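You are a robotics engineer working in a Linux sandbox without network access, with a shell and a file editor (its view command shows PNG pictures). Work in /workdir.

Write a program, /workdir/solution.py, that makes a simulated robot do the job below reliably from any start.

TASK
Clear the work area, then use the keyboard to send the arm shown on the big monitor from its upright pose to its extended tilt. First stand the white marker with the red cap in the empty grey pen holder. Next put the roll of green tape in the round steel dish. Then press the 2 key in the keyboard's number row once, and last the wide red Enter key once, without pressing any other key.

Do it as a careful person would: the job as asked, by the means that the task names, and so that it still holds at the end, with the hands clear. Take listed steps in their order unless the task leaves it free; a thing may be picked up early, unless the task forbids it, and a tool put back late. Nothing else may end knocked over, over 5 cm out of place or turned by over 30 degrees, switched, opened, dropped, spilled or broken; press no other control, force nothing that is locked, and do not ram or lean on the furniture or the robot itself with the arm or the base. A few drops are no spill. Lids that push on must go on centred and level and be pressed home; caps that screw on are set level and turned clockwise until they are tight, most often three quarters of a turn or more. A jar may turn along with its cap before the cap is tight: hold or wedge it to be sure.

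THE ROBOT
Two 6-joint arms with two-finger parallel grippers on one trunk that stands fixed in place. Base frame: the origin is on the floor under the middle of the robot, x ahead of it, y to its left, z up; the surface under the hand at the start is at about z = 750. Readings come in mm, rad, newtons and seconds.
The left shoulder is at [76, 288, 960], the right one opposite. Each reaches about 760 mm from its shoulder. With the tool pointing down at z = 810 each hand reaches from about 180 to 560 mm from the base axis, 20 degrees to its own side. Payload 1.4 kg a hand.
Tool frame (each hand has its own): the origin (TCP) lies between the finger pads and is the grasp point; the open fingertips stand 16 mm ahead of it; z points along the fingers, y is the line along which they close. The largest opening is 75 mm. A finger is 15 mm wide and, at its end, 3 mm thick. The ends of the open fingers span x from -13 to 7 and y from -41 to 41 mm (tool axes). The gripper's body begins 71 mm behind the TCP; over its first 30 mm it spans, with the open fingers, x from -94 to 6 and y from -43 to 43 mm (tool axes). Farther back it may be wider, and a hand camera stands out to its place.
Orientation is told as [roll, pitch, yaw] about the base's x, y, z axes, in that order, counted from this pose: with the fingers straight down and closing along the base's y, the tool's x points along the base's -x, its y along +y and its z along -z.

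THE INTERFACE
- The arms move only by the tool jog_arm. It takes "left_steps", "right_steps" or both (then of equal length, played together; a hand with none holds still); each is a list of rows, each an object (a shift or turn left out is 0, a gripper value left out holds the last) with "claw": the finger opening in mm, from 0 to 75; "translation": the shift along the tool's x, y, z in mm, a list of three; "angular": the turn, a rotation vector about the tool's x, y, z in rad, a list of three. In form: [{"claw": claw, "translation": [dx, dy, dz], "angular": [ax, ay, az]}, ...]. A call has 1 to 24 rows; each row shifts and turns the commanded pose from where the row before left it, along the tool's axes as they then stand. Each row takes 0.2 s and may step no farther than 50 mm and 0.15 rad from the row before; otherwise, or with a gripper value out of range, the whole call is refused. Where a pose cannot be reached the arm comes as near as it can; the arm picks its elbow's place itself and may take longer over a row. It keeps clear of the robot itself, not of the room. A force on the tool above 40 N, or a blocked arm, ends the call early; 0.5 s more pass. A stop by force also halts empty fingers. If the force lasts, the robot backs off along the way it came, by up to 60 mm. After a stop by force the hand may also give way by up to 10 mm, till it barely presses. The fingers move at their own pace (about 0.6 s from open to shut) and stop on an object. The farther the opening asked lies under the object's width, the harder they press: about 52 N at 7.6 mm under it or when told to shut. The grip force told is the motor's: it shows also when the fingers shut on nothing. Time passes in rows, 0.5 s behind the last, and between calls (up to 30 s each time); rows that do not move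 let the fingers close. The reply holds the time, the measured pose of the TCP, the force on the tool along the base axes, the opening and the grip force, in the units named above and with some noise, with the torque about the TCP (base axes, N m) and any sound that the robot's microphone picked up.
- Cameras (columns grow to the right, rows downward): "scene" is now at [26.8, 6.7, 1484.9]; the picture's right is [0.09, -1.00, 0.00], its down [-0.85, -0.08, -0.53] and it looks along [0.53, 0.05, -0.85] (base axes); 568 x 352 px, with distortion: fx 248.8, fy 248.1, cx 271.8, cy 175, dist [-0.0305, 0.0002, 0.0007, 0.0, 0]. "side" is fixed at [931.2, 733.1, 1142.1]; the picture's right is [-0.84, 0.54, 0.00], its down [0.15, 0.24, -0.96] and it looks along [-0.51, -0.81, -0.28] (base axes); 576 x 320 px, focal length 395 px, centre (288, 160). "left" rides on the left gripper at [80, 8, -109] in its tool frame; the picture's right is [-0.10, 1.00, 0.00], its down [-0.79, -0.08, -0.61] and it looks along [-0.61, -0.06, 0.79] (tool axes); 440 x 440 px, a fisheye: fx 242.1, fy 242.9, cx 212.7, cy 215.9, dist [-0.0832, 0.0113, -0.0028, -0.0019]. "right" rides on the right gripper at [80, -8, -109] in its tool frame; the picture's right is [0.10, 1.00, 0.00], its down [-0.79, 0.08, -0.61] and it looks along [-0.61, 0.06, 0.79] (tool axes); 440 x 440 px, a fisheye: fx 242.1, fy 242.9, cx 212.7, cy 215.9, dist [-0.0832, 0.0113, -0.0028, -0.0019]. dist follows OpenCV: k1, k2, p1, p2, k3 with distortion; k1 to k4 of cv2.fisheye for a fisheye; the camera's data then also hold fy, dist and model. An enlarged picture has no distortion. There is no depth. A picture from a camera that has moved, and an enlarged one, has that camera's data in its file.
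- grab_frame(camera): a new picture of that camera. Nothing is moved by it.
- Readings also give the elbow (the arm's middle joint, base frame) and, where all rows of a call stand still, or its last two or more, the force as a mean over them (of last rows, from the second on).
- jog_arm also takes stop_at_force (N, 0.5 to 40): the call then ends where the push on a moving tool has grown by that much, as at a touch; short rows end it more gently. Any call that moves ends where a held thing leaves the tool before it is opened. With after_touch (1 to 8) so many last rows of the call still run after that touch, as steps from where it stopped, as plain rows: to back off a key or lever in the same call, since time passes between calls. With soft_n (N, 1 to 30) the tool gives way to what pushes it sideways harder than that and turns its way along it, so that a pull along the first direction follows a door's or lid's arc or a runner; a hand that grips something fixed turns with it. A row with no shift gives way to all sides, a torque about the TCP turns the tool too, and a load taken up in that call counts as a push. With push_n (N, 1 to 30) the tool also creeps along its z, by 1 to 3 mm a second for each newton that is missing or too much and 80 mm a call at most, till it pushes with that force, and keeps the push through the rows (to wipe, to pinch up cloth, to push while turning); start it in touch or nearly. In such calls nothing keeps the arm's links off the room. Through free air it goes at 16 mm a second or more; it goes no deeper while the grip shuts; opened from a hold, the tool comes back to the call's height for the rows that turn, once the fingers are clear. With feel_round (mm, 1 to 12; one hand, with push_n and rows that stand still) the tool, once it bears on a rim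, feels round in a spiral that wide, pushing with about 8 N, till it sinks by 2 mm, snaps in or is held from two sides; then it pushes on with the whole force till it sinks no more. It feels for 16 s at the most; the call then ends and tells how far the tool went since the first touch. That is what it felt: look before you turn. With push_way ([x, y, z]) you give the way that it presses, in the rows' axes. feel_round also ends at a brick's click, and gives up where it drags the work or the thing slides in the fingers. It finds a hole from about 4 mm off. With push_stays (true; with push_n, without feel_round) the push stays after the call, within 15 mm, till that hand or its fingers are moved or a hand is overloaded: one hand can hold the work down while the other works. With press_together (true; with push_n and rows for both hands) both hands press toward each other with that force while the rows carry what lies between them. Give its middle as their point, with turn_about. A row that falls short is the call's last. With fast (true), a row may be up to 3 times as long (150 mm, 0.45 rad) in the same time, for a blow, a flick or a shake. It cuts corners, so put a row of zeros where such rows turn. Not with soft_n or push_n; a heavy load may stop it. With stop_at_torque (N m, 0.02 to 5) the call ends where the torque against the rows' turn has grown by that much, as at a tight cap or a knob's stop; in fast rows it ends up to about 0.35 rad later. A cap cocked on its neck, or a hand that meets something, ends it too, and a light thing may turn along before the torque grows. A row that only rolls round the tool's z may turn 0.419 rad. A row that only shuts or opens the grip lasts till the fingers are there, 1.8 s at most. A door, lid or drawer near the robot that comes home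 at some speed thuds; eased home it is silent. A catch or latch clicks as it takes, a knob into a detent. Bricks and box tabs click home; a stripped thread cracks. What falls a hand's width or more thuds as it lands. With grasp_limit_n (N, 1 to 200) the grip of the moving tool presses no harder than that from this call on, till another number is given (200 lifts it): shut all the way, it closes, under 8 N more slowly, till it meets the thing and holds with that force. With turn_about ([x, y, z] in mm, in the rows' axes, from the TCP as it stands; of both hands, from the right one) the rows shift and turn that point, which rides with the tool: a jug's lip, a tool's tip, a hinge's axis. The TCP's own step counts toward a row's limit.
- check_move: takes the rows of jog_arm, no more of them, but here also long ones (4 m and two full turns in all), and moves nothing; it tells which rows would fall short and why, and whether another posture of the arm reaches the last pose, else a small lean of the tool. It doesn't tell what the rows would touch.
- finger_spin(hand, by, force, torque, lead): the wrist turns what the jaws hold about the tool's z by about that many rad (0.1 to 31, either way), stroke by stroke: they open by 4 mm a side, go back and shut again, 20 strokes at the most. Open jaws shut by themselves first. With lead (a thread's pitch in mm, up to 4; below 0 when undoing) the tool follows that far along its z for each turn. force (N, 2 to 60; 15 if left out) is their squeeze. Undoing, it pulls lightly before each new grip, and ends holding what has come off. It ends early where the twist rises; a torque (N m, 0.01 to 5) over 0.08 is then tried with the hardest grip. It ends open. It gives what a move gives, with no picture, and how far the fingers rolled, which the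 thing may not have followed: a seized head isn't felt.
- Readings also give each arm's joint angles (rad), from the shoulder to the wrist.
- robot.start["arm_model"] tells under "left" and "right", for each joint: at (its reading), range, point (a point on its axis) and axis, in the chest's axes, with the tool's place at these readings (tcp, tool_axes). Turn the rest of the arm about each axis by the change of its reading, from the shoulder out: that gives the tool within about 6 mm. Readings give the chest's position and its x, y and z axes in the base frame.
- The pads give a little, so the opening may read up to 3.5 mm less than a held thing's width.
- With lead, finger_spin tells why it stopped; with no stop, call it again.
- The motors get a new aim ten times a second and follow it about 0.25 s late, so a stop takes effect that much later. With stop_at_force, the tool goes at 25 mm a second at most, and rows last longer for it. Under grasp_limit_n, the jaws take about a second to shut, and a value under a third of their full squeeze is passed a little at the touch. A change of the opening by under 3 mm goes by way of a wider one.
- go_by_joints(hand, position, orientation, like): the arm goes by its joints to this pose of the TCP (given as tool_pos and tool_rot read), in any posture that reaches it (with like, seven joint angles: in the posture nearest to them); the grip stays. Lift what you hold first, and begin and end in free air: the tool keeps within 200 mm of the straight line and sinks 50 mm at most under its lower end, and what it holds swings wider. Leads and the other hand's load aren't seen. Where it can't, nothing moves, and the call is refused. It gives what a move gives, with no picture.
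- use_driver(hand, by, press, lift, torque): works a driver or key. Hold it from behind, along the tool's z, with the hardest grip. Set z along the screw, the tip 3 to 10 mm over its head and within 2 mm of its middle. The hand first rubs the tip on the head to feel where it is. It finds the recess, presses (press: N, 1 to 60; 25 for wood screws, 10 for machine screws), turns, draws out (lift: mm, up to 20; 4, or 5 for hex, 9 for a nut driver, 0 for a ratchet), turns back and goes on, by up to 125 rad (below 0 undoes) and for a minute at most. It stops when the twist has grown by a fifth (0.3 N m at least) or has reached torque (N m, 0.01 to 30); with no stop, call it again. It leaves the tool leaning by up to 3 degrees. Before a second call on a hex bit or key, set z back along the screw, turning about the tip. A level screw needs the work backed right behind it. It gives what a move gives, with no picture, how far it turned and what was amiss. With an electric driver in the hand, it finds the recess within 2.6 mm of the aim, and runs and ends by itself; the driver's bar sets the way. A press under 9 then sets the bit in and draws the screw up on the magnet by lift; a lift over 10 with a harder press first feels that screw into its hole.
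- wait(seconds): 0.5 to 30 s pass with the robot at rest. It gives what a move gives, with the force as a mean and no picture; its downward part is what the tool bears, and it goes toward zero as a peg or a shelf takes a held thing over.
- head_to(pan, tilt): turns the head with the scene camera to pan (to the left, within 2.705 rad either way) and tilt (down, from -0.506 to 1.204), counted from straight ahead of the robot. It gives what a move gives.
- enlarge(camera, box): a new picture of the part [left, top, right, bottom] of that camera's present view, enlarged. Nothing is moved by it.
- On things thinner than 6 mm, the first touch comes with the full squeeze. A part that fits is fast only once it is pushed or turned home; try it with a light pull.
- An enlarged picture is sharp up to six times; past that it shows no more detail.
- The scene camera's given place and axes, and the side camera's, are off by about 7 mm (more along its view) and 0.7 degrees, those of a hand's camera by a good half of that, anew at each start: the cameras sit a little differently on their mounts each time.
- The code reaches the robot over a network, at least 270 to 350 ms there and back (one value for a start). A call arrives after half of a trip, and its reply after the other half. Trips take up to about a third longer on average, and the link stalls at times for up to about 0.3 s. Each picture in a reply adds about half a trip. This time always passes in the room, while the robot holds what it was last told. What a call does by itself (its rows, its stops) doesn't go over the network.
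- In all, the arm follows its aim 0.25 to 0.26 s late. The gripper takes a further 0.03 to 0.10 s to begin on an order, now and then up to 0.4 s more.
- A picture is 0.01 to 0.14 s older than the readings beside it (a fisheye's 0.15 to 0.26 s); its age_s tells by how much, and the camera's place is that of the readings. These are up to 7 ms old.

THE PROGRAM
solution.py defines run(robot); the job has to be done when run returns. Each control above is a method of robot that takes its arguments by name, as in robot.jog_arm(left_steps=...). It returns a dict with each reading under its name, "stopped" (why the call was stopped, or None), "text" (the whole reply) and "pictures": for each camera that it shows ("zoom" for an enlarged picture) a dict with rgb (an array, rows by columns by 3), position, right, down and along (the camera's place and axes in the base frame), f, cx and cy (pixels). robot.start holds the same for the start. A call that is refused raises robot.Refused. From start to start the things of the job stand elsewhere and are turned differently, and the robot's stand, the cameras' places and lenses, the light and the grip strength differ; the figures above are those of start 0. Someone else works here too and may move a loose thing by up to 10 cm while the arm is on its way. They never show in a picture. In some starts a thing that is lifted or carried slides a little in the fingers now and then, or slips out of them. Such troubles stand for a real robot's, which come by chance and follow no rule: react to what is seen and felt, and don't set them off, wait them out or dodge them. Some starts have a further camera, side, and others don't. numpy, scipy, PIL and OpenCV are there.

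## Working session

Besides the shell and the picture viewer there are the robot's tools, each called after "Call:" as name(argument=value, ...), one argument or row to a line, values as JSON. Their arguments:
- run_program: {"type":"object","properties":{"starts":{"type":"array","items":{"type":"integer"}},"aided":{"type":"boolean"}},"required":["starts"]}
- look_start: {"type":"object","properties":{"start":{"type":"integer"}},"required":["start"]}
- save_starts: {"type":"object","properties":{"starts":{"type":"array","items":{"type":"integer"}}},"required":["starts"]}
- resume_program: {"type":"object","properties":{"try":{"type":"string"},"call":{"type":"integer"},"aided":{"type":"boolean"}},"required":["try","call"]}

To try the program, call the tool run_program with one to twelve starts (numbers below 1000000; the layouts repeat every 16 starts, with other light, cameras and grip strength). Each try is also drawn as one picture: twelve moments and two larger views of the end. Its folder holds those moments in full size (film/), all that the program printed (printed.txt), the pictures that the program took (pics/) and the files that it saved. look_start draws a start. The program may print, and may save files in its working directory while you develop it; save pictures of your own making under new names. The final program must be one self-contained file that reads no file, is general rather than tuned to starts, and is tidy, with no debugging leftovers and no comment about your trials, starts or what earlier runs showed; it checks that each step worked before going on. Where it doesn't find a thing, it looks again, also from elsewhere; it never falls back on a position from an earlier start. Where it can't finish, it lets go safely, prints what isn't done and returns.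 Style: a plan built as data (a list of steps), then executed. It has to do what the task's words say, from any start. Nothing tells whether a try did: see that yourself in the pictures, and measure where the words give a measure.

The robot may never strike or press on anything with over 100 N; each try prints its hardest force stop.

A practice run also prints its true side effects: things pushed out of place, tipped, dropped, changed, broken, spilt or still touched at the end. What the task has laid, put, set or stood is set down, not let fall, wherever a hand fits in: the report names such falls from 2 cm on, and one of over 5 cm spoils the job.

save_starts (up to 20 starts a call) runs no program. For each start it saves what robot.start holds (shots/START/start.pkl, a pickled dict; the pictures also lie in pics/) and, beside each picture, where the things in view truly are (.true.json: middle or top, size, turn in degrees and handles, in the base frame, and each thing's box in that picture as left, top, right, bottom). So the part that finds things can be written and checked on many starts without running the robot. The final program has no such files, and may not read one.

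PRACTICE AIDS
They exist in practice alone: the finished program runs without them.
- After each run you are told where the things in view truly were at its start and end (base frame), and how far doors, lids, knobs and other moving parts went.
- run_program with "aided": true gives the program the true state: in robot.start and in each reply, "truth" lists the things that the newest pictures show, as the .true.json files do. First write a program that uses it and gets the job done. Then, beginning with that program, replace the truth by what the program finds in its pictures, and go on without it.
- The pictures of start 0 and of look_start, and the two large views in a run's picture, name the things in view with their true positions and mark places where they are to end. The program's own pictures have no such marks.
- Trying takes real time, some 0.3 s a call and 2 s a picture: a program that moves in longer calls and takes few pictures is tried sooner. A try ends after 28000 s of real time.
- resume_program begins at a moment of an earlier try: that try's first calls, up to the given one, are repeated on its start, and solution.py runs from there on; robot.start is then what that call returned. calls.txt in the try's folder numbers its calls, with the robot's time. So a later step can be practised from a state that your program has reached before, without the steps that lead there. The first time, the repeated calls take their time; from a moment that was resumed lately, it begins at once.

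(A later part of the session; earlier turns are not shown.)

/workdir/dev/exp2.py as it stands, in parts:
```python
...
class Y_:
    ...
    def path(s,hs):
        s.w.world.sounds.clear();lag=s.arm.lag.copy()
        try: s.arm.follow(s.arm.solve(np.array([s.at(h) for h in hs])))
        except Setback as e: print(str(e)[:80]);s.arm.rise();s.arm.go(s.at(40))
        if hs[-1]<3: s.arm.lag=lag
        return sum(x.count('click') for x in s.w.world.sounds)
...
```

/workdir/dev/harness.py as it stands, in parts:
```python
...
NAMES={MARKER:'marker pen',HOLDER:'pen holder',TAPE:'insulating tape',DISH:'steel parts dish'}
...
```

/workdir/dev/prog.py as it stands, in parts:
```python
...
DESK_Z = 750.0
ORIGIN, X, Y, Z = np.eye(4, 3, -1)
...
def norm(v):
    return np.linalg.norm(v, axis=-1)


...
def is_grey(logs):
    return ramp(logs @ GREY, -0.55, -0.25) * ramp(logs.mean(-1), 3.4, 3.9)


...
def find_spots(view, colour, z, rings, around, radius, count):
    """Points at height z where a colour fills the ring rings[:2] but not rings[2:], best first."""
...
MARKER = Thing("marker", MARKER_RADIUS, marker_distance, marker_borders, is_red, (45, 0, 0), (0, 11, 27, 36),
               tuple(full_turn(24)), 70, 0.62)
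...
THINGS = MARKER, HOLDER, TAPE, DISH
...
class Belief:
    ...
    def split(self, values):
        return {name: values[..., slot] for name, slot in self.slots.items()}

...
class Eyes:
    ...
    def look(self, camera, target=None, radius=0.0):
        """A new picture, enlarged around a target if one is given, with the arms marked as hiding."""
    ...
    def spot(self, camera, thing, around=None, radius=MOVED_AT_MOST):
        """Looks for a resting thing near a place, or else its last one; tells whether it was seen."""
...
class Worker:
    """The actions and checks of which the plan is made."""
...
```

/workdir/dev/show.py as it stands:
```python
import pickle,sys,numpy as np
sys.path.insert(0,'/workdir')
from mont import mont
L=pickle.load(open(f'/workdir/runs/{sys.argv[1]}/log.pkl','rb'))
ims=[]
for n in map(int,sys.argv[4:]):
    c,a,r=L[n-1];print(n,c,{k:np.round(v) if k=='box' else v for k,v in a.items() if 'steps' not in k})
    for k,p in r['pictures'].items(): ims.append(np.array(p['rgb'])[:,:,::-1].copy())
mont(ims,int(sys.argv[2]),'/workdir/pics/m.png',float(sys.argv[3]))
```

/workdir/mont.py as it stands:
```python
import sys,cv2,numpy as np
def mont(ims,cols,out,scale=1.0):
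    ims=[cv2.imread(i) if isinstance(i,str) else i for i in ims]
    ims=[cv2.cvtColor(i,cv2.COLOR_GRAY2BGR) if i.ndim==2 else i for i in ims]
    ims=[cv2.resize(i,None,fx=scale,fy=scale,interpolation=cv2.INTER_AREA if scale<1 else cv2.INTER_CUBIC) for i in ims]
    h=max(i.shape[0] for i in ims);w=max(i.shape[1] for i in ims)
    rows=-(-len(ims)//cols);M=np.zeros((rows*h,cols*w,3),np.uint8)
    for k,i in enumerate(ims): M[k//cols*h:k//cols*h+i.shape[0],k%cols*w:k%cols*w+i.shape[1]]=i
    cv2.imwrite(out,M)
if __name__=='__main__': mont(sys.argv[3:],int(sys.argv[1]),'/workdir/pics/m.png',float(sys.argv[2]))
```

```bash
cd /workdir && cat src/a_geometry.py
```

```text
"""Stand the marker in the pen holder, put the tape in the dish, then press 2 and Enter.

The arms' readings are degrees off, so each arm is calibrated on the spot: its camera
reads the keyboard's legends and sees its own fingertips, and a Kalman filter holds the
errors of joints and cameras together with the places of the things. Grips and paths are
chosen against a collision model, and every step is checked in a picture.

Lengths are in mm, angles in rad, and poses are 4x4 matrices in the base frame.
"""
from dataclasses import dataclass
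from functools import partial
from typing import Callable, NamedTuple

import cv2
import numpy as np
from scipy.optimize import least_squares
from scipy.spatial.transform import Rotation

DESK_Z = 750.0
ORIGIN, X, Y, Z = np.eye(4, 3, -1)
TOOL_DOWN = np.diag([-1.0, 1.0, -1.0, 1.0])


class Setback(Exception):
    """An attempt went wrong; the step may be tried again."""


# ---------------------------------------------------------------- geometry

def norm(v):
    return np.linalg.norm(v, axis=-1)


def unit(v):
    return v / (norm(v)[..., None] + 1e-12)


def vectors(x, y, z):
    return np.stack(np.broadcast_arrays(x, y, z), -1).astype(float)


def shift(offset):
    """The pose, or poses, of a pure translation."""
    pose = np.tile(np.eye(4), np.shape(offset)[:-1] + (1, 1))
    pose[..., :3, 3] = offset
    return pose


def turn(axis, angle=1.0):
    """The pose, or poses, of a turn by the rotation vector axis * angle."""
    vector = np.asarray(angle, float)[..., None] * axis
    pose = shift(np.zeros_like(vector))
    matrices = Rotation.from_rotvec(vector.reshape(-1, 3)).as_matrix()
    pose[..., :3, :3] = matrices.reshape(vector.shape + (3,))
    return pose


def nudge(x):
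    """The pose of a shift x[:3] and a rotation vector x[3:]."""
    return shift(x[..., :3]) @ turn(x[..., 3:])


def as_nudge(pose):
    return np.concatenate([pose[..., :3, 3], Rotation.from_matrix(pose[..., :3, :3]).as_rotvec()], -1)


def inverse(pose):
    return np.linalg.inv(pose)


def carry(pose, points):
    """Points moved by a pose, or a list of points moved by each of several poses."""
    origin = pose[..., :3, 3]
    moved = np.asarray(points, float) @ np.swapaxes(pose[..., :3, :3], -1, -2)
    return moved + (origin if pose.ndim == 2 else origin[..., None, :])


def heading(pose):
    return np.arctan2(pose[1, 0], pose[0, 0])


def full_turn(count):
    return np.arange(count) * 2 * np.pi / count


def circle(radius, z, count=36):
    return vectors(radius * np.cos(full_turn(count)), radius * np.sin(full_turn(count)), z)


def grid(xs, ys, zs):
    return np.stack(np.meshgrid(xs, ys, zs), -1).reshape(-1, 3).astype(float)


def box_distance(points, low, high):
    beyond = np.maximum(np.subtract(low, points), np.subtract(points, high))
    return norm(np.maximum(beyond, 0)) + np.minimum(beyond.max(-1), 0)


def ring_distance(points, radii, heights):
    return box_distance(np.stack([norm(points[..., :2]), points[..., 2]], -1), *zip(radii, heights))


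def segment_distance(points, start, end):
    along = end - start
    share = ((points - start) * along).sum(-1) / (along * along).sum(-1)
    return norm(points - start - np.clip(share, 0, 1)[..., None] * along)


# ---------------------------------------------------------------- the robot's body

SIDES = {"left": 1, "right": -1}
JOINT_PLACES = np.array([(0, 0, 0), (20, 0, 0), (0, 0, 264), (-60, 0, 245), (0, 0, 74), (0, 0, 0)])
JOINT_AXES = np.array([Z, Y, Y, Y, X, Z])
WRIST_TO_TCP = np.array([44.0, 0.0, 166.3])
JOINT_LOW = np.array([-2.4, -0.9, 0.58, -1.48, -1.42, -2.0])
JOINT_HIGH = np.array([2.4, 1.9, 2.8, 1.48, 1.42, 2.0])
SHELF = (-85, -435, 795), (168, 435, 862)
NECK = np.array([[-40.0, 0.0, 0.0], [-40.0, 0.0, 1500.0]])
WIDE_OPEN = 75.0
FINGERTIPS = grid(7, [-WIDE_OPEN / 2, WIDE_OPEN / 2], 14)
PINCH = np.array([0.0, 0.0, 9.5])  # the point between the pads at which things are held


def arm_root(side):
    return np.array([60.0, 300.0 * SIDES[side], 960.0])


def link_poses(side, joints):
    """The poses of an arm's six links and, last, of its tool."""
    poses = [shift(arm_root(side))]
    for i in range(6):
        poses.append(poses[-1] @ shift(JOINT_PLACES[i]) @ turn(JOINT_AXES[i], joints[..., i]))
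    return poses[1:] + [poses[-1] @ shift(WRIST_TO_TCP)]


def forward(side, joints):
    return link_poses(side, joints)[-1]


def solve_joints(side, tool):
    """Elbow-up joint angles for tool poses; NaN where they lie out of reach."""
    wrist = (tool @ shift(-WRIST_TO_TCP))[..., :3, 3] - arm_root(side)
    swing = np.arctan2(wrist[..., 1], wrist[..., 0])
    in_plane = turn(Z, -swing) @ tool
    yaw = -np.arcsin(np.clip(in_plane[..., 1, 2], -1, 1))
    pitch = np.arctan2(in_plane[..., 0, 2], in_plane[..., 2, 2]) % (2 * np.pi)
    rest = turn(X, -yaw) @ turn(Y, -pitch) @ in_plane
    roll = np.arctan2(rest[..., 1, 0], rest[..., 0, 0])
    offset, upper, fore, last = norm(JOINT_PLACES[1:5])
    out = norm(wrist[..., :2]) - offset - last * np.sin(pitch)
    up = wrist[..., 2] - last * np.cos(pitch)
    cosine = (out ** 2 + up ** 2 - upper ** 2 - fore ** 2) / (2 * upper * fore)
    bend = np.arccos(np.where(np.abs(cosine) <= 1, cosine, np.nan))
    shoulder = np.arctan2(out, up) - np.arctan2(fore * np.sin(bend), upper + fore * cosine)
    elbow = bend - np.arctan2(JOINT_PLACES[3, 0], JOINT_PLACES[3, 2])
    return np.stack([swing, shoulder, elbow, pitch - shoulder - elbow, yaw, roll], -1)


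def joint_room(joints):
    """How far each joint is from its nearer limit; negative where out of reach."""
    return np.nan_to_num(np.minimum(joints - JOINT_LOW, JOINT_HIGH - joints), nan=-1.0)


def balls(centres, radius):
    centres = np.reshape(centres, (-1, 3))
    return np.c_[centres, np.full(len(centres), float(radius))]


def ball_surfaces(rows):
    directions = unit(grid([-1, 0, 1], [-1, 0, 1], [-1, 0, 1]))
    return (rows[:, None, :3] + rows[:, None, 3:] * directions).reshape(-1, 3)


def pointing(place, facing, tilt=0.0, point=PINCH):
    """Tool poses with a point at a place, the fingers tilted from straight down toward a heading."""
    return shift(place) @ turn(Z, facing) @ turn(-Y, tilt) @ TOOL_DOWN @ shift(-point)


def body_parts(side, opening):
    """The arm as groups of balls: name -> (index into link_poses, rows of x, y, z, radius)."""
    finger = [(14.5, -5.5, 1.5), (6, -12, 2.5), (-4, -20, 3.5), (-14, -26, 6),
              (-28, -34, 9.5), (-46, -52, 13.5), (-62, -83, 13.5)]
    parts = {name: (6, np.vstack([balls(grid(np.linspace(back, 7 - r, 3), sign * (opening / 2 + r), z), r)
                                  for z, back, r in finger]))
             for name, sign in (("finger", 1), ("thumb", -1))}
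    lens = np.array([88, 9 * SIDES[side], -120])
    return {**parts,
            "camera": (6, np.vstack([balls(lens, 18), balls(lens * [(0.25, 0.25, 1), (0.6, 0.6, 1)], 10)])),
            "palm": (6, balls(grid([-78, -44, -10], [-27, 0, 27], -76), 19)),
            "motor": (6, np.vstack([balls(grid(-44, 0, [-110, -140, -170]), 33), balls([-84, 0, -100], 18)])),
            "wrist": (3, balls([(-66, 0, 74), (-20, 0, 20)], 47)),
            "forearm": (2, balls(grid(-55, 0, np.linspace(45, 245, 5)), 42)),
            "upper arm": (1, balls(grid(0, 0, np.linspace(0, 264, 6)), 48))}
```

```bash
cd /workdir && head -50 runs/034_start43/calls.txt | cut -c1-110; python dev/show.py 034_start43 2 1.0 2 | tail -3
```

```text
1 1.8 s jog_arm
2 2.8 s go_by_joints
3 5.9 s jog_arm
4 7.7 s jog_arm
5 8.7 s go_by_joints
6 12.0 s jog_arm
7 13.4 s head_to
8 13.9 s grab_frame
9 14.8 s enlarge
10 16.4 s head_to
11 16.7 s grab_frame
12 17.2 s enlarge
13 17.8 s enlarge
14 19.4 s head_to
15 19.7 s grab_frame
16 20.2 s enlarge
17 22.0 s head_to
18 22.3 s grab_frame
19 22.8 s enlarge
20 23.3 s enlarge
21 23.9 s enlarge
22 24.4 s enlarge
23 25.0 s enlarge
24 27.0 s head_to
25 27.4 s grab_frame
26 29.5 s head_to
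27 29.8 s grab_frame
28 30.2 s enlarge
29 30.8 s enlarge
30 31.4 s enlarge
31 33.6 s head_to
32 34.0 s grab_frame
33 34.5 s enlarge
34 35.1 s enlarge
35 35.7 s enlarge
36 37.9 s head_to
37 38.3 s grab_frame
38 38.8 s enlarge
39 40.8 s head_to
40 41.2 s grab_frame
41 41.7 s enlarge
42 42.3 s enlarge
43 46.2 s jog_arm
44 49.8 s jog_arm
45 51.5 s head_to
46 51.9 s grab_frame
47 52.4 s enlarge
48 53.0 s enlarge
49 55.3 s head_to
50 55.6 s grab_frame
2 jog_arm {}Traceback (most recent call last):
  File "/workdir/dev/show.py", line 9, in <module>
    mont(ims,int(sys.argv[2]),'/workdir/pics/m.png',float(sys.argv[3]))
    ~~~~^^^^^^^^^^^^^^^^^^^^^^^^^^^^^^^^^^^^^^^^^^^^^^^^^^^^^^^^^^^^^^^
  File "/workdir/mont.py", line 6, in mont
    h=max(i.shape[0] for i in ims);w=max(i.shape[1] for i in ims)
ValueError: max() iterable argument is empty
```

```bash
cd /workdir && ls runs/034_start43/pics | head -50 | tr '\n' ' '; python dev/show.py 034_start43 2 1.0 19 27 33 47 | tail -4
```

```text
000_left.json 000_left.png 000_right.json 000_right.png 000_scene.json 000_scene.png 000_side.json 000_side.png 010_scene.json 010_scene.png 011_zoom.json 011_zoom.png 013_scene.json 013_scene.png 014_zoom.json 014_zoom.png 015_zoom.json 015_zoom.png 017_scene.json 017_scene.png 018_zoom.json 018_zoom.png 020_scene.json 020_scene.png 021_zoom.json 021_zoom.png 022_zoom.json 022_zoom.png 023_zoom.json 023_zoom.png 024_zoom.json 024_zoom.png 025_zoom.json 025_zoom.png 027_scene.json 027_scene.png 029_scene.json 029_scene.png 030_zoom.json 030_zoom.png 031_zoom.json 031_zoom.png 032_zoom.json 032_zoom.png 034_scene.json 034_scene.png 035_zoom.json 035_zoom.png 036_zoom.json 036_zoom.png 19 grab_frame {'camera': 'scene'}
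27 head_to {'pan': -0.12209331858492013, 'tilt': 1.15}
33 grab_frame {'camera': 'scene'}
47 grab_frame {'camera': 'scene'}
```

View /workdir/pics/m.png

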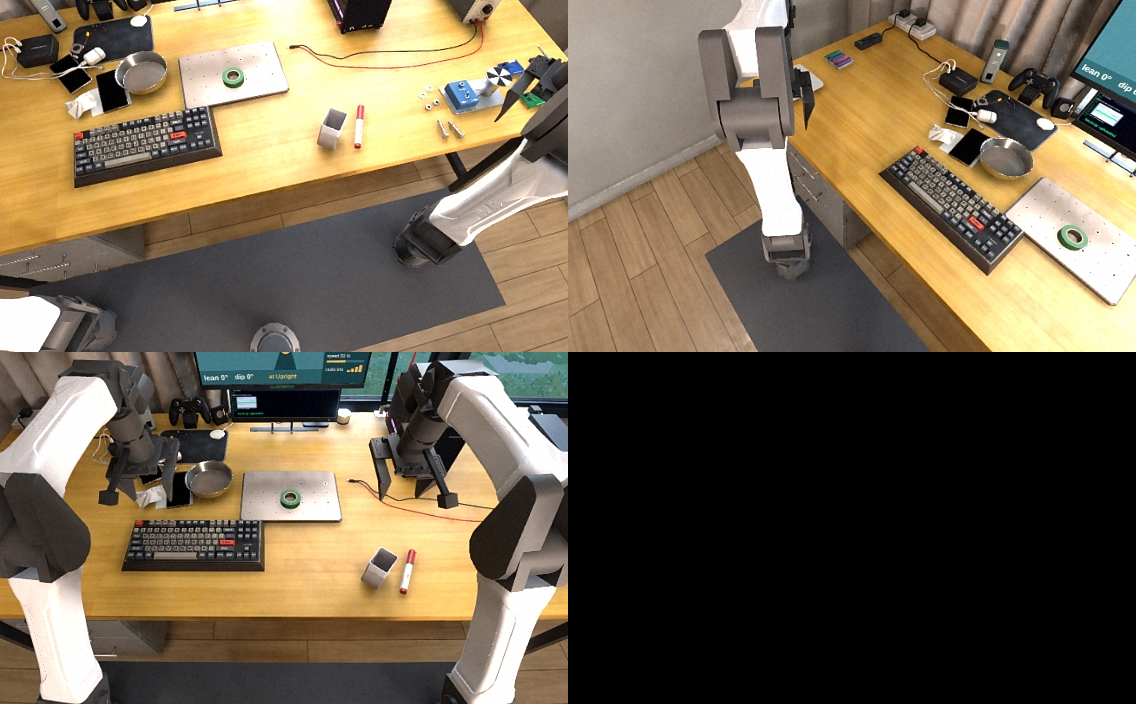

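```bash
cd /workdir && sed -n 1,330p src/b_vision.py
```

```text
# ---------------------------------------------------------------- pictures

# Weights on log(red, green, blue) that tell a colour from its surroundings.
RED = np.array([1.0, -1.6, 0.6])
GREEN = np.array([-1.3, 1.3, 0.0])
GREY = np.array([-0.4, -0.6, 1.0])
DARK = np.array([-0.4, -0.4, -0.4])


def ramp(values, low, high):
    return np.clip((values - low) / (high - low), 0, 1).astype(np.float32)


def is_red(logs):
    return ramp(logs @ RED, 0.25, 0.5) * ramp(logs[..., 0], 3.8, 4.2)


def is_green(logs):
    return ramp(logs @ GREEN, 0.12, 0.35) * ramp(logs[..., 1] - logs[..., 2], 0.08, 0.22)


def is_grey(logs):
    return ramp(logs @ GREY, -0.55, -0.25) * ramp(logs.mean(-1), 3.4, 3.9)


def is_wood(logs):
    return ramp(logs @ GREY, -0.25, -0.45) * (1 - is_red(logs)) * (1 - is_green(logs))


def stated_pose(picture):
    axes = np.transpose([picture["right"], picture["down"], picture["along"]])
    return shift(picture["position"]) @ turn(Rotation.from_matrix(axes).as_rotvec())


class View:
    """A picture with its lens; locate(state) gives the camera's pose in a state of the filter."""

    def __init__(self, picture, camera, locate, state):
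        self.camera, self.locate, self.pose = camera, locate, locate(state)
        self.rgb = np.asarray(picture["rgb"], np.float32)
        self.logs = np.log(cv2.GaussianBlur(self.rgb, (0, 0), 0.8) + 15)
        self.focal = np.array([picture["f"], picture.get("fy", picture["f"])])
        self.centre = np.array([picture["cx"], picture["cy"]]) - 0.5
        self.fisheye = picture.get("model") == "fisheye"
        self.dist = picture.get("dist")
        self.clear = np.zeros(self.rgb.shape[:2], np.float32)
        self.clear[2:-2, 2:-2] = 1
        if self.fisheye:
            rows, columns = np.indices(self.clear.shape)
            self.clear[np.hypot(columns - self.centre[0], rows - self.centre[1]) > 0.98 * self.focal[0]] = 0

    @property
    def eye(self):
        return self.pose[:3, 3]

    def pixels(self, points):
        local = carry(inverse(self.pose), points)
        if self.fisheye:
            off_axis = norm(local[..., :2]) + 1e-9
            angle = np.arctan2(off_axis, local[..., 2])
            gain = np.polyval([*self.dist[::-1], 1], np.minimum(angle, 1.25) ** 2)
            return local[..., :2] * (angle * gain / off_axis)[..., None] * self.focal + self.centre
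        flat = local[..., :2] / np.maximum(local[..., 2:], 10)
        if self.dist is not None:
            k1, k2, p1, p2, k3 = self.dist
            near = np.clip(flat, -2, 2)
            r2 = (near ** 2).sum(-1, keepdims=True)
            flat = flat * (np.polyval([k3, k2, k1, 1], r2) + 2 * near @ [[p2], [p1]]) + r2 * [p2, p1]
        return flat * self.focal + self.centre

    def rays(self, pixels):
        """Directions through pixels of an enlarged picture, which has no distortion."""
        flat = (np.asarray(pixels) - self.centre) / self.focal
        return unit(vectors(flat[..., 0], flat[..., 1], 1)) @ self.pose[:3, :3].T

    def scale(self, point):
        """Pixels per mm at a point."""
        return self.focal[0] / norm(point - self.eye)

    def sample(self, image, points):
        return read_pixels(image, self.pixels(points))

    def shows(self, points):
        return self.sample(self.clear, points) > 0.99

    def hide(self, points):
        """Marks the convex outline of the points as blocking the view."""
        points = points[carry(inverse(self.pose), points)[:, 2] > 10]
        if len(points) > 2:
            cv2.fillConvexPoly(self.clear, cv2.convexHull(self.pixels(points).astype(np.int32)), 0)


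def read_pixels(image, pixels):
    where = pixels.astype(np.float32).reshape(len(pixels), -1, 2)
    values = cv2.remap(image, where, None, cv2.INTER_LINEAR, borderMode=cv2.BORDER_REPLICATE)
    return values.reshape(pixels.shape[:-1] + image.shape[2:])


def peak_offset(before, peak, after):
    """Where a parabola through three equally spaced values has its top."""
    return np.clip(0.5 * (before - after) / (before + after - 2 * peak - 1e-9), -0.5, 0.5)


def find_spots(view, colour, z, rings, around, radius, count):
    """Points at height z where a colour fills the ring rings[:2] but not rings[2:], best first."""
    cell = 3.0
    steps = np.arange(-radius - rings[3], radius + rings[3], cell)
    plane = vectors(around[0] + steps[:, None], around[1] + steps, z)
    chart = view.sample(colour(view.logs) * view.clear, plane)
    span = np.arange(-(rings[3] // cell), rings[3] // cell + 1) * cell
    distance = np.hypot(span[:, None], span)
    inner, outer = ((low <= distance) & (distance <= high) for low, high in (rings[:2], rings[2:]))
    score = cv2.filter2D(chart, -1, inner / inner.sum() - outer / outer.sum())
    score[np.hypot(steps[:, None], steps) > radius] = 0
    spots = []
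    while len(spots) < count and score.max() > 0.15:
        row, column = np.unravel_index(score.argmax(), score.shape)
        spots.append(plane[row, column])
        cv2.circle(score, (int(column), int(row)), int(35 / cell), 0, -1)
    return spots


# ---------------------------------------------------------------- the loose things

MARKER_HALF, MARKER_RADIUS, CAP_FROM, PLUG_TO = 67.5, 8.7, 22.0, -58.3
MARKER_PROFILE = [(-67.5, 7.6), (-66.5, 8.2), (64.5, 9.0), (67.5, 7.4)]  # x and radius
HOLDER_HALF, HOLDER_WALL = np.array([29.7, 24.8, 47.0]), 2.8
TAPE_RADIUS, TAPE_HALF, CORE_RADIUS = 30.7, 9.5, 20.0
DISH_RADIUS, DISH_FOOT_RADIUS, DISH_HEIGHT, DISH_DEPTH = 74.7, 65.0, 41.5, 28.0


def silhouette(corners, eye):
    """The closed line that bounds a convex body around the origin as seen from the eye."""
    ahead = unit(-eye)
    across = np.linalg.svd(ahead[None])[2][1:]
    flat = (corners - eye) @ across.T / ((corners - eye) @ ahead)[:, None]
    return closed(corners[cv2.convexHull(flat.astype(np.float32), returnPoints=False).ravel()])


def closed(line):
    return np.vstack([line, line[:1]])


def border(eye, line, inside, colour, spacing=3.0):
    """A colour border in samples that the eye sees evenly spaced.

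    Each holds its place, a place farther along, a point on the inner side and the colour there.
    """
    run = np.r_[0, np.cumsum(norm(np.diff(unit(line - eye), axis=0)))] * norm(eye)
    marks = np.arange(spacing / 2, run[-1] - 0.3, spacing)
    places = [np.transpose([np.interp(marks + step, run, part) for part in line.T]) for step in (0, 0.3)]
    return np.stack(np.broadcast_arrays(*places, inside, colour), 1)


def rounded_box(half, radius, z):
    arc = carry(turn(Z, np.pi / 16), circle(radius, z, 16))
    return arc + np.sign(arc) * [half[0] - radius, half[1] - radius, 0]


def marker_borders(eye):
    body = np.vstack([circle(radius, x, 16)[:, ::-1] for x, radius in MARKER_PROFILE])
    outline = border(eye, silhouette(body, eye), ORIGIN, RED, 2.5)
    outline[(PLUG_TO < outline[:, 0, 0]) & (outline[:, 0, 0] < CAP_FROM), 3] = GREY
    facing = np.arctan2(eye[2], eye[1]) + np.linspace(-0.9, 0.9, 7)
    arc = MARKER_RADIUS * vectors(0, np.cos(facing), np.sin(facing))
    seams = [border(eye, arc + X * x, X * np.sign(x) * 150, RED, 1.5)
             for x in (CAP_FROM, PLUG_TO) if norm(eye[1:]) > 1.5 * MARKER_RADIUS]
    return np.concatenate([outline, *seams])


def holder_borders(eye):
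    top = HOLDER_HALF[2]
    body = np.vstack([rounded_box(HOLDER_HALF, 6, z) for z in (top, -top)])
    outline = border(eye, silhouette(body, eye), ORIGIN, GREY, 4)
    mouth = border(eye, closed(rounded_box(HOLDER_HALF - HOLDER_WALL, 3.5, top)), Z * top, DARK, 4)
    return np.concatenate([outline[outline[:, 0, 2] > -30], mouth])  # its foot mirrors the desk


def tape_borders(eye):
    body = np.vstack([circle(TAPE_RADIUS, z) for z in (TAPE_HALF, -TAPE_HALF)])
    cores = [border(eye, closed(circle(CORE_RADIUS, z)), Z * z, -GREEN)
             for z in (TAPE_HALF, -TAPE_HALF) if eye[2] / z > 2]
    return np.concatenate([border(eye, silhouette(body, eye), ORIGIN, GREEN), *cores])


def dish_borders(eye):
    return border(eye, closed(circle(DISH_RADIUS, 0, 72)), ORIGIN, GREY, 5)


def finger_borders(eye, opening):
    """The outlines of the two fingertips, in the tool's frame."""
    tip = np.vstack([grid([7, -7], [-2, 1], 16), grid([7, -22], [-2, 5], -6)])
    outlines = []
    for sign in (1, -1):
        middle = Y * sign * (opening / 2 + 2)
        outline = border(eye, silhouette(tip * [1, sign, 1], eye - middle) + middle, middle, DARK + GREY, 0.7)
        outlines.append(outline[outline[:, 0, 2] > -4])
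    return np.concatenate(outlines)


def marker_distance(points):
    end = X * (MARKER_HALF - MARKER_RADIUS)
    return segment_distance(points, -end, end) - MARKER_RADIUS


def holder_distance(points):
    return box_distance(points, -HOLDER_HALF, HOLDER_HALF)


def tape_distance(points):
    return ring_distance(points, (CORE_RADIUS, TAPE_RADIUS), (-TAPE_HALF, TAPE_HALF))


def dish_distance(points):
    profile = np.stack([norm(points[..., :2]), points[..., 2]], -1)
    wall = segment_distance(profile, np.array([DISH_FOOT_RADIUS, -DISH_HEIGHT]), np.array([DISH_RADIUS - 2, -2])) - 2.5
    return np.minimum(wall, ring_distance(points, (-DISH_FOOT_RADIUS, DISH_FOOT_RADIUS), (-DISH_HEIGHT, -DISH_DEPTH)))


@dataclass(frozen=True, eq=False)
class Thing:
    """What a loose thing looks like. Its origin is its middle; the dish's lies in its rim."""
    name: str
    height: float       # of the origin over the surface that it rests on
    distance: Callable  # from points in its own frame to its surface
    borders: Callable   # its colour borders, given the eye in its own frame
    colour: Callable    # the colour by which it is spotted ...
    spot: tuple         # ... at this point of it ...
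    rings: tuple        # ... with these radii for find_spots
    headings: tuple     # the turns from which its outline is fitted
    size: float         # the radius of a ball that holds it
    least_match: float  # the share of its borders that must be seen
    footing: float = 0.7  # how far from the desk's top the surface under it may well lie


MARKER = Thing("marker", MARKER_RADIUS, marker_distance, marker_borders, is_red, (45, 0, 0), (0, 11, 27, 36),
               tuple(full_turn(24)), 70, 0.62)
HOLDER = Thing("pen holder", HOLDER_HALF[2], holder_distance, holder_borders, is_grey, (0, 0, 8), (0, 34, 52, 66),
               tuple(full_turn(6) / 2), 62, 0.6)
TAPE = Thing("tape", TAPE_HALF, tape_distance, tape_borders, is_green, (0, 0, 4), (19, 32, 40, 48),
             (0,), 35, 0.6, footing=25)
DISH = Thing("dish", DISH_HEIGHT, dish_distance, dish_borders, is_grey, (0, 0, 0), (58, 72, 76, 84),
             (0,), 78, 0.5)
THINGS = MARKER, HOLDER, TAPE, DISH


def trace_borders(view, borders, pose, reach):
    """Seeks each border of a thing within reach pixels of where the pose puts it.

    Gives the visible samples with their normals in the picture, where along these the
    border was seen and how clearly, and the share of the samples that is visible.
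    """
    samples = borders(carry(inverse(pose), view.eye))
    here, onward, inside = np.swapaxes(view.pixels(carry(pose, samples[:, :3])), 0, 1)
    normals = unit(onward - here)[:, ::-1] * [1, -1]
    normals *= np.sign(((here - inside) * normals).sum(1))[:, None]
    steps = np.arange(-reach - 2.5, reach + 3)
    lines = here[:, None] + steps[:, None] * normals[:, None]
    clear = read_pixels(view.clear, lines) > 0.99
    clear = clear[:, :-3] & clear[:, 3:]
    logs = read_pixels(view.logs, lines)
    change = logs[:, :-3] - logs[:, 3:]
    contrast = ((change * samples[:, None, 3]).sum(2) + 0.1 * norm(change)) * clear
    offsets = np.arange(-reach, reach + 1)
    best = (contrast[:, 1:-1] * (1 - 0.3 * (offsets / reach) ** 2)).argmax(1)
    before, peak, after = (contrast[np.arange(len(best)), best + i] for i in range(3))
    seen_at = (here * normals).sum(1) + offsets[best] + peak_offset(before, peak, after)
    shown = clear[:, reach + 1]
    return samples[shown, 0], normals[shown], seen_at[shown], ramp(peak[shown], 0.06, 0.16), shown.mean()


class Fit(NamedTuple):
    pose: np.ndarray
    match: float = 0.0    # the share of the visible border samples that agree with the pose
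    support: float = 0.0  # how many more of them agree than disagree


def fit_outline(view, borders, start, frame, slack, reaches=(12, 8, 5, 3, 3), least_shown=0.45):
    """Moves a thing by a nudge in the frame, of about slack, till its borders fit the picture."""
    def posed(x):
        return frame @ nudge(x * slack) @ inverse(frame) @ start

    scale = view.scale(start[:3, 3])
    x = np.zeros(6)
    for reach in reaches:
        reach = max(4, round(reach * scale))
        points, normals, seen_at, clarity, shown = trace_borders(view, borders, posed(x), reach)
        if shown < least_shown:
            return Fit(start)
        trials = x + 0.01 * np.eye(7, 6, -1)
        drawn_at = (view.pixels(carry(posed(trials), points)) * normals).sum(-1)
        slopes = (drawn_at[1:] - drawn_at[0]).T / 0.01
        target = seen_at - drawn_at[0] + slopes @ x
        for tolerance in reach * np.array([1, 0.5, 0.3, 0.2]):
            weighted = slopes.T * clarity / (1 + ((target - slopes @ x) / tolerance) ** 2) ** 2
            x = np.linalg.solve(weighted @ slopes + np.eye(6) * (reach / 2) ** 2, weighted @ target)
    if np.abs(x).max() > 4:
        return Fit(start)
    agreement = clarity * (np.abs(target - slopes @ x) < max(1.3, scale))
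    return Fit(posed(x), agreement.mean(), np.sum(2 * agreement - 1))


def find_resting(view, thing, around, radius):
    """The pose of a thing that rests within radius of a point and at about its height, or None."""
    is_round = len(thing.headings) == 1
    slack = np.array([20, 20, 12, 0, 0, 0 if is_round else 0.3])
    z = around[2]
    spots = find_spots(view, thing.colour, z + thing.spot[2], thing.rings, around, radius + norm(thing.spot), 4)
    if is_round:
        spots.append(around + thing.spot)  # seen edge-on, it shows no ring of colour
    best = Fit(None, thing.least_match)
    for spot in spots:
        starts = shift(spot) @ turn(Z, thing.headings) @ shift(np.negative(thing.spot))
        rough = [fit_outline(view, thing.borders, start, start, slack, (16, 10, 6)) for start in starts]
        for start, _, _ in sorted(rough, key=lambda fit: -fit.match)[:3]:
            fit = fit_outline(view, thing.borders, start, start, slack)
            if fit.match > best.match and abs(fit.pose[2, 3] - z) < 45:
                best = fit
        if best.match > thing.least_match + 0.2:
            break
    return best.pose


# ---------------------------------------------------------------- the keyboard

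# The keyboard's frame lies on the floor under the 2 key, x along the rows, y to the back.
KEY_PITCH = 19.0
KEYBOARD_BOX = (-64, -116, -90), (316, 43, 0)  # heights are counted from the keys' tops
CHART_CORNER, CHART_SIZE = np.array([-70, 50]), np.array([390, 150])
BEIGE, SLATE, SCARLET = (160, 150, 135), (75, 75, 80), (235, 75, 55)
```

```bash
cd /workdir && sed 's/lag \[[^]]*\]//; s/-> None //; s/  */ /g' runs/034_start43/diag.txt | head -60 | cut -c1-170; cat dev/replay.py | head -50
```

```text
[2 2s] slide left [398.8 298.8 950. ] miss [-0.8 0.5 -0.1] F [-0.4, -0.4, -2.2]
[5 8s] slide right [ 397.3 -303. 950. ] miss [-1.6 -0.1 -0.4] F [-4.9, 0.0, -3.5]
[10 13s] spot_keyboard scene [517. 335.1 0. ] -> True kb [524.6 341.6 -90.1]
[13 16s] spot scene marker [568. 391. 758.7] 50 -> False s match 0.36 sup -36
[14 16s] spot scene marker [ 457. -374. 758.7] 50 -> True s match 0.95 sup 112 at [ 411.9 -352.3 758.7] h -25 ERR [ 0.9 -1.3 -0.3]
[17 19s] spot scene pen holder [634. 349. 797.] 50 -> False s match 0.37 sup -24
[20 22s] spot scene pen holder [139. -26. 797.] 50 -> False s match 0.17 sup -56
[21 22s] spot scene pen holder [139. 10. 797.] 50 -> False s match 0.18 sup -55
[22 22s] spot scene pen holder [139. 46. 797.] 50 -> False s match 0.17 sup -56
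[23 22s] spot scene pen holder [142. -59. 797.] 50 -> False s match 0.17 sup -56
[24 22s] spot scene pen holder [139. -92. 797.] 50 -> False s match 0.18 sup -55
[29 30s] spot scene pen holder [148. -80. 797.] 50 -> False s match 0.17 sup -56
[30 30s] spot scene pen holder [ 385. -638. 797.] 50 -> False s match 0.29 sup -39
[31 30s] spot scene pen holder [700. 55. 797.] 50 -> False s match 0.23 sup -50
[34 34s] spot scene pen holder [634. 358. 797.] 50 -> False s match 0.33 sup -30
[35 34s] spot scene pen holder [478. 811. 797.] 50 -> False s match 0.26 sup -32
[36 34s] spot scene pen holder [229. 457. 797.] 50 -> False s match 0.27 sup -19
[39 38s] spot scene pen holder [910. -38. 797.] 50 -> False s match 0.44 sup -13
[42 41s] spot scene pen holder [157. 70. 797.] 50 -> False s match 0.16 sup -58
[43 41s] spot scene pen holder [238. 490. 797.] 50 -> False s match 0.28 sup -21
[48 52s] spot scene pen holder [634. 367. 797.] 50 -> False s match 0.40 sup -12
[49 52s] spot scene pen holder [232. 352. 797.] 50 -> False s match 0.20 sup -43
[52 55s] spot scene pen holder [ 142. -299. 797.] 50 -> False s match 0.20 sup -43
[55 59s] spot scene pen holder [577. 601. 797.] 50 -> False nofit
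[58 62s] spot scene pen holder [ 388. -248. 797.] 50 -> True s match 0.66 sup 30 at [ 395. -264.1 797. ] h 142 ERR [-1. -5.1 -0. ]
[63 73s] spot scene tape [661. -53. 759.5] 50 -> True s match 0.98 sup 98 at [648.4 -51. 774.8] h -0 ERR [ 2.4 -4. -0.2]
[66 75s] spot scene dish [727. 205. 791.5] 50 -> True s match 0.81 sup 49 at [728. 203. 791.5] h -0 ERR [ 1. -5. 0.]
[66 75s] set_fingers left 75.00 75.1
[68 77s] spot_fingertips left -> (..,0.99999994) l match 1.00 sup 134 d [-2.9 4.8 7.2]
[69 82s] go left [457.5 220. 933.7] miss [-0.6 0. -0.9] F [-2.1, 0.2, -0.4]
[71 83s] spot_keyboard left -> True kb [523.5 345.1 -90.3] j [ 0.4 0.1 -0. 2.2 -0.7 -3.6] root [ 1.7 -4.9 4.8] m [-1. 1.4 -0. 0.1 0.1 -0.1] play [ 0.1 0. -0. 0.1 -0. -0.2
[73 85s] spot_fingertips left -> (..,0.3006342) l match 0.72 sup 59 d [-7.2 2.6 15.1]
[74 90s] go left [370.5 329.6 943.2] miss [1.3 1.1 2.2] F [2.1, -0.5, 2.6]
[76 91s] spot_keyboard left -> True kb [520.6 343.9 -90. ] j [-0.1 0.3 -0.1 2.2 -1.5 -4.4] root [ 2.6 -1. 4.7] m [-4.1 1.1 -2.2 -0.1 -0.3 -0.3] play [ 0. 0.4 0.5 0.4 -0.3
[78 93s] spot_fingertips left -> (..,0.6581677) l match 0.86 sup 97 d [-3. 4.8 7.3]
[79 99s] go left [436.4 147.9 925.3] miss [0.7 0.6 0.5] F [-4.4, 4.6, -1.0]
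[81 101s] spot_keyboard left -> True kb [519.3 345.3 -90.1] j [ 0.3 0.3 0.2 2.1 -1.3 -3.9] root [ 4.2 -3.3 4.6] m [-4.7 1.2 -5.6 -0.2 -0.4 -0.4] play [-1. -0.3 -0.8 -0.7 
[82 104s] go left [362. 207.2 938.5] miss [1.1 0.7 0.7] F [1.1, -3.3, 2.9]
[84 106s] spot_keyboard left -> True kb [518. 345.4 -89.9] j [ 0.1 0.1 0.5 2. -1.3 -4.2] root [ 4.8 -2.3 2.9] m [-4.7 2.9 -6.7 -0.1 -0.3 -0.3] play [-0.8 0.4 0.9 0.4 1.2 
[85 108s] slide left [362.1 208.7 950. ] miss [-0.2 0.3 -1.1] F [0.0, 0.6, -3.0]
[86 111s] set_fingers right 75.00 75.1
[88 113s] spot_fingertips right -> (..,0.93959135) r match 0.98 sup 128 d [-0.1 -4.7 -7.8]
[90 120s] go right [436.9 161.7 895.7] miss [1.2 0.3 1.6] F [-5.4, -7.3, 0.3]
[92 122s] spot_keyboard right -> True kb [518.7 343.6 -89.9] j [0.2 0.3 0.1 0. 1. 1. ] root [-2.4 3.6 -1.8] m [ 1. -0.2 0.5 0. -0. -0. ] play [0.1 0.1 0. 0. 0.1 0.1]
[94 124s] spot_fingertips right -> (..,0.49802482) r match 0.80 sup 80 d [ 0. -4.8 -8. ]
[95 128s] go right [365. 176. 960.4] miss [-0.7 0.3 0.9] F [-1.2, -4.9, -2.2]
[97 130s] spot_keyboard right -> True kb [518.4 344.1 -90.1] j [ 0.4 0.2 0.3 -0.2 1.6 1.2] root [-1.1 0.6 -2.8] m [3.3 0.6 2.1 0.1 0.3 0.2] play [-0.2 0.9 0.3 -0.3 0.1 -0
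[99 132s] spot_fingertips right -> (..,0.39974764) r match 0.76 sup 70 d [-0. -4.7 -8.1]
[100 138s] go right [480. 91.7 941.4] miss [-1. 0.2 -2.2] F [5.1, 4.8, 0.8]
[102 140s] spot_keyboard right -> True kb [518.9 344.7 -89.9] j [ 0.3 0.3 0.5 -0.4 1.4 1. ] root [-2.8 1.3 0.4] m [ 2.8 -0.1 4. 0. 0.4 0.2] play [ 0.8 -1.1 -0.5 0.2 -0.5 
[103 143s] go right [388.7 92.4 935.6] miss [-0.7 0. -0.6] F [4.1, 3.8, 1.0]
[107 151s] spot_keyboard right -> True kb [519. 344.9 -89.9] j [ 0.2 0.4 0.1 -0.2 1.4 1. ] root [-3.2 1.5 -0.8] m [2.9 0.1 3.9 0.1 0.3 0.2] play [-0.6 0.1 -0.5 -0.6 1.1 0
[108 153s] slide right [388. 91.3 950. ] miss [-0.3 -0.6 -1.7] F [-0.4, -0.3, -2.3]
[109 159s] PRINT Done: find the things and calibrate the arms
[110 159s] spot scene pen holder -> True s match 0.80 sup 60 at [ 393.7 -258.7 797. ] h 142 ERR [-2.3 0.3 -0. ]
[111 159s] spot scene marker -> True s match 0.96 sup 113 at [ 408.3 -348.8 758.7] h -25 ERR [-2.7 2.2 -0.3]
[112 164s] go right [ 405.1 -287.3 948.3] miss [-0.8 0.3 0.1] F [-4.6, -0.5, -1.0]
[114 165s] spot right pen holder -> True r match 0.72 sup 43 at [ 392.3 -258.7 797. ] h -39 ERR [-3.7 0.3 -0. ]
[115 168s] go right [ 417.4 -350.8 909.4] miss [-2. 0.6 -0.4] F [-3.6, 1.2, -0.9]
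[117 169s] spot right marker -> True r match 0.95 sup 118 at [ 405.7 -350.4 758.7] h -25 ERR [-5.3 0.6 -0.3]
"""Replays a recorded run offline against the present program, as long as the calls agree by name."""
import sys,pickle,harness,prog
from harness import *
class End(BaseException): pass
class Play:
    class Refused(Exception): pass
    def __init__(s,folder): s.L=pickle.load(open(folder+'/log.pkl','rb'));s.start=s.L[0][2];s.i=1
    def __getattr__(s,name):
        def f(**k):
            if s.i>=len(s.L) or s.L[s.i][0]!=name or s.L[s.i][1].get('camera')!=k.get('camera'): raise End(f'diverged at {s.i}: {name}')
            r=s.L[s.i][2];s.i+=1
            if isinstance(r,str): raise s.Refused(r)
            return r
        return f
if __name__=='__main__':
    try: prog.run(Rec(Play(sys.argv[1])))
    except End as e: print(e)
    save('/workdir/pics')
```

```bash
cd /workdir && ls runs/*/log.pkl | wc -l; sed -n 1,60p dev/harness.py
```

```text
60
"""Dev wrapper: records calls, prints diagnostics."""
import pickle,time,traceback,os,functools
import numpy as np, cv2
import prog
from prog import *
np.set_printoptions(precision=1,suppress=True,linewidth=200)
NAMES={MARKER:'marker pen',HOLDER:'pen holder',TAPE:'insulating tape',DISH:'steel parts dish'}
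LOG=[];OUT=[];TRUTH={};CLOCK=[0];ECHO=[False]
def say(*a):
    s=f"[{len(LOG)} {CLOCK[0]:.0f}s] "+' '.join(str(x) for x in a);OUT.append(s)
    if ECHO[0]: print(s)
class Rec:
    def __init__(s,robot): s.robot=robot;s.start=robot.start;s.Refused=robot.Refused;LOG.append(('start',{},robot.start))
    def __getattr__(s,name):
        def f(**k):
            try: r=getattr(s.robot,name)(**k)
            except s.Refused as e: LOG.append((name,k,str(e)));raise
            LOG.append((name,k,r));CLOCK[0]=r.get('clock',CLOCK[0])
            for t in r.get('truth',[]): TRUTH[t['name']]=t
            for l in r.get('text','').split('\n'):
                if 'sound' in l.lower() or 'heard' in l.lower(): say('SOUND',l)
            return r
        return f
def short(x):
    if isinstance(x,(Thing,)): return x.name
    if isinstance(x,Handling): return x.thing.name
    if isinstance(x,Arm): return x.side
    if isinstance(x,np.ndarray): return str(x[:3,3] if x.shape==(4,4) else x) if x.shape==(4,4) or x.ndim<2 and x.size<=16 else '..'
    if isinstance(x,tuple): return '('+','.join(short(y) for y in x)+')'
    if isinstance(x,float): return f'{x:.2f}'
    return str(x)[:30]
def wrap(cls,name,after=None,before=False):
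    f=getattr(cls,name)
    @functools.wraps(f)
    def g(self,*a,**k):
        if before: say('>',name,*map(short,a))
        r=f(self,*a,**k)
        if not before: say(name,*([self.side] if isinstance(self,Arm) else []),*map(short,a),'->',short(r),after(self,r,*a,**k) if after else '')
        return r
    setattr(cls,name,g)
FITS=[]
_fit=prog.fit_outline
def fit(view,borders,*a,**k):
    r=_fit(view,borders,*a,**k);FITS.append((len(LOG),view,borders,r,len(a)>3));del FITS[:-400];return r
prog.fit_outline=fit
def best(rough=False):
    c=[f for f in FITS if f[0]==len(LOG) and (rough or not f[4])]
    return max(c,key=lambda f:f[3][1]) if c else None
SHOTS=[]
def shot(tag,rough=False,b=None):
    b=b or best(rough)
    if b is None: return 'nofit'
    n,v,borders,(T,m,su),_=b
    P=v.pixels(carry(T,borders(carry(inverse(T),v.eye))[:,0]));c=(P.min(0)+P.max(0))/2;r=np.ptp(P,axis=0).max()*.65;k=110/r
    M=np.array([[k,0,110-k*c[0]],[0,k,110-k*c[1]]]);im=cv2.warpAffine((v.rgb*(.6+.4*v.clear[...,None])).astype(np.uint8)[:,:,::-1].copy(),M,(220,220))
    for p in P: cv2.circle(im,tuple(((p-c)*k+110).round().astype(int).tolist()),0,(255,60,0),-1)
    cv2.putText(im,f'{n} {v.camera[0]} {tag} {m:.2f}',(2,12),0,.45,(0,0,255));SHOTS.append(im)
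    return f'{v.camera[0]} match {m:.2f} sup {su:.0f}'
def true_pos(th):
    t=TRUTH.get(NAMES[th])
```

```bash
cd /workdir && sed -n 60,70p dev/harness.py; cat > dev/rank.py <<'P'
import sys,glob,pickle,os
sys.path.insert(0,'/workdir/dev')
import numpy as np
# cache: wide scene frames of the survey (before first hand-camera picture), with truth
out=[]
for f in sorted(glob.glob('/workdir/runs/*/log.pkl')):
    try: L=pickle.load(open(f,'rb'))
    except Exception as e: print(f,e);continue
    if not isinstance(L,list) or L[0][0]!='start' or L[0][2].get('clock',1)>0.5: continue
    truth={};R=dict(L[0][2]);fr=[]
    for i,(c,a,r) in enumerate(L[:70]):
        if isinstance(r,str): continue
        if c=='wait': break
        for t in r.get('truth',[]): truth.setdefault(t['name'],t)
        R.update(r)
        if c=='grab_frame' and a['camera']=='scene': fr.append((i,L[i-1][1],{k:v for k,v in R.items() if k!='truth'}))
    if truth and fr: out.append((f.split('/')[-2],{k:v for k,v in L[0][2].items()},truth,fr))
print(len(out),sum(len(o[3]) for o in out))
pickle.dump(out,open('/workdir/dev/wide.pkl','wb'))
P
python dev/rank.py
```

```text
    t=TRUTH.get(NAMES[th])
    return None if t is None else np.array(t['centre'])+(Z*20.5 if th is DISH else 0)
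def a_spot(s,r,camera,thing,*a,**k):
    t=true_pos(thing)
    return shot(thing.name[:4])+(f" at {s.world.place(thing)} h {np.degrees(s.world.headings[thing]):.0f}"+(f" ERR {s.world.place(thing)-t}" if t is not None else '') if r else '')
def a_load(s,r,arm,*a,**k):
    if not arm.load: return 'gone'
    th=arm.load.handling.thing;t=true_pos(th);G=arm.load.grip
    return ' | '.join(shot('load',b=max(F,key=lambda f:f[3][2])) for F in(FITS[-14:-7],FITS[-7:]))+f" pinch {carry(G,PINCH)} tilt {np.degrees(np.arcsin(-G[2,0])):.1f} x {G[:3,0]*10} y {G[:3,1]*10} w {arm.opening}"+(f" ERR {(arm.tool@inverse(G))[:3,3]-t}" if t is not None else '')
def a_kb(s,r,camera,*a,**k):
    st=s.world.belief.state;t=TRUTH.get('two key')
53 321
```

```bash
cd /workdir && cat > dev/rank2.py <<'P'
import sys,pickle
sys.path.insert(0,'/workdir/dev')
import numpy as np, prog
from prog import *
from harness import NAMES
W=pickle.load(open('/workdir/dev/wide.pkl','rb'))
class Fake:
    class Refused(Exception): pass
    def __init__(s,st): s.start=st
    def grab_frame(s,camera): return s.r
def views():
    for name,st,truth,fr in W:
        rb=Fake(st);w=Worker(rb);seen=set()
        for i,a,R in fr:
            if a.get('pan')!=0.0 or (a.get('pan'),a.get('tilt')) in seen: continue
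            seen.add((a.get('pan'),a.get('tilt')))
            rb.r=R;yield name,i,w.eyes.look('scene'),truth,w
if __name__=='__main__':
  for name,i,v,truth,w in views():
    s=''
    for th in THINGS:
        t=truth.get(NAMES[th])
        if t is None: s+=' ?';continue
        sp=find_spots(v,th.colour,DESK_Z+th.height+th.spot[2],th.rings,ORIGIN,950,20)
        r=[k for k,p in enumerate(sp) if norm(p[:2]-np.array(t['centre'][:2]))<(65 if th is MARKER else 40)]
        s+=f' {r[0] if r else "-"}'
    print(name[4:],s,end=' |')
P
python dev/rank2.py
```

```text
start4  2 1 0 0 |start0  2 0 0 0 |start10  - - 0 0 |start11  2 2 0 0 |start6  2 1 0 0 |start1  2 2 0 0 |start16  3 4 - 0 |start2  2 1 0 0 |start22  2 1 0 0 |start26  - - 0 0 |start3  0 2 0 0 |start5  1 1 0 0 |start7  2 0 0 0 |start12  2 0 0 0 |start13  2 0 0 0 |start14  2 0 0 0 |start15  2 0 0 0 |start38  2 1 0 0 |start42  - - 0 0 |start8  1 0 0 0 |start9  2 1 0 0 |start17  2 0 0 0 |start19  1 0 0 0 |start20  2 0 0 0 |start21  2 1 0 0 |start23  2 0 0 0 |start24  2 0 0 0 |start25  2 1 0 0 |start27  2 1 0 0 |start29  2 0 0 0 |start32  - 0 0 0 |start18  2 1 0 0 |start28  1 2 1 0 |start30  4 2 0 0 |start31  4 0 0 0 |start33  2 0 0 0 |start34  2 1 0 0 |start35  2 0 0 0 |start36  2 0 0 0 |start37  2 1 0 0 |start39  2 0 0 0 |start48  2 5 0 0 |start50  2 1 0 0 |start39  2 0 0 0 |start40  1 1 0 0 |start41  2 1 0 0 |start43  2 - 0 0 |start44  2 0 0 0 |start45  2 0 0 0 |start46  2 2 0 0 |start47  2 0 0 0 |start49  2 1 0 0 |start54  2 1 0 0 |
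```

```bash
cd /workdir && cat > dev/rank3.py <<'P'
from rank2 import *
sys.path.insert(0,'/workdir')
from mont import mont
ims=[]
for name,i,v,truth,w in views():
    if name[4:] in sys.argv[1:]:
        ims+= [v.rgb.astype(np.uint8)[:,:,::-1].copy(), np.dstack([(is_grey(v.logs)*(0.3+0.7*v.clear)*255).astype(np.uint8)]*3)]
mont(ims,2,'/workdir/pics/m.png',1.0)
P
cd dev && python rank3.py start43 start48 start16 start10
```

```text
(no output)
```

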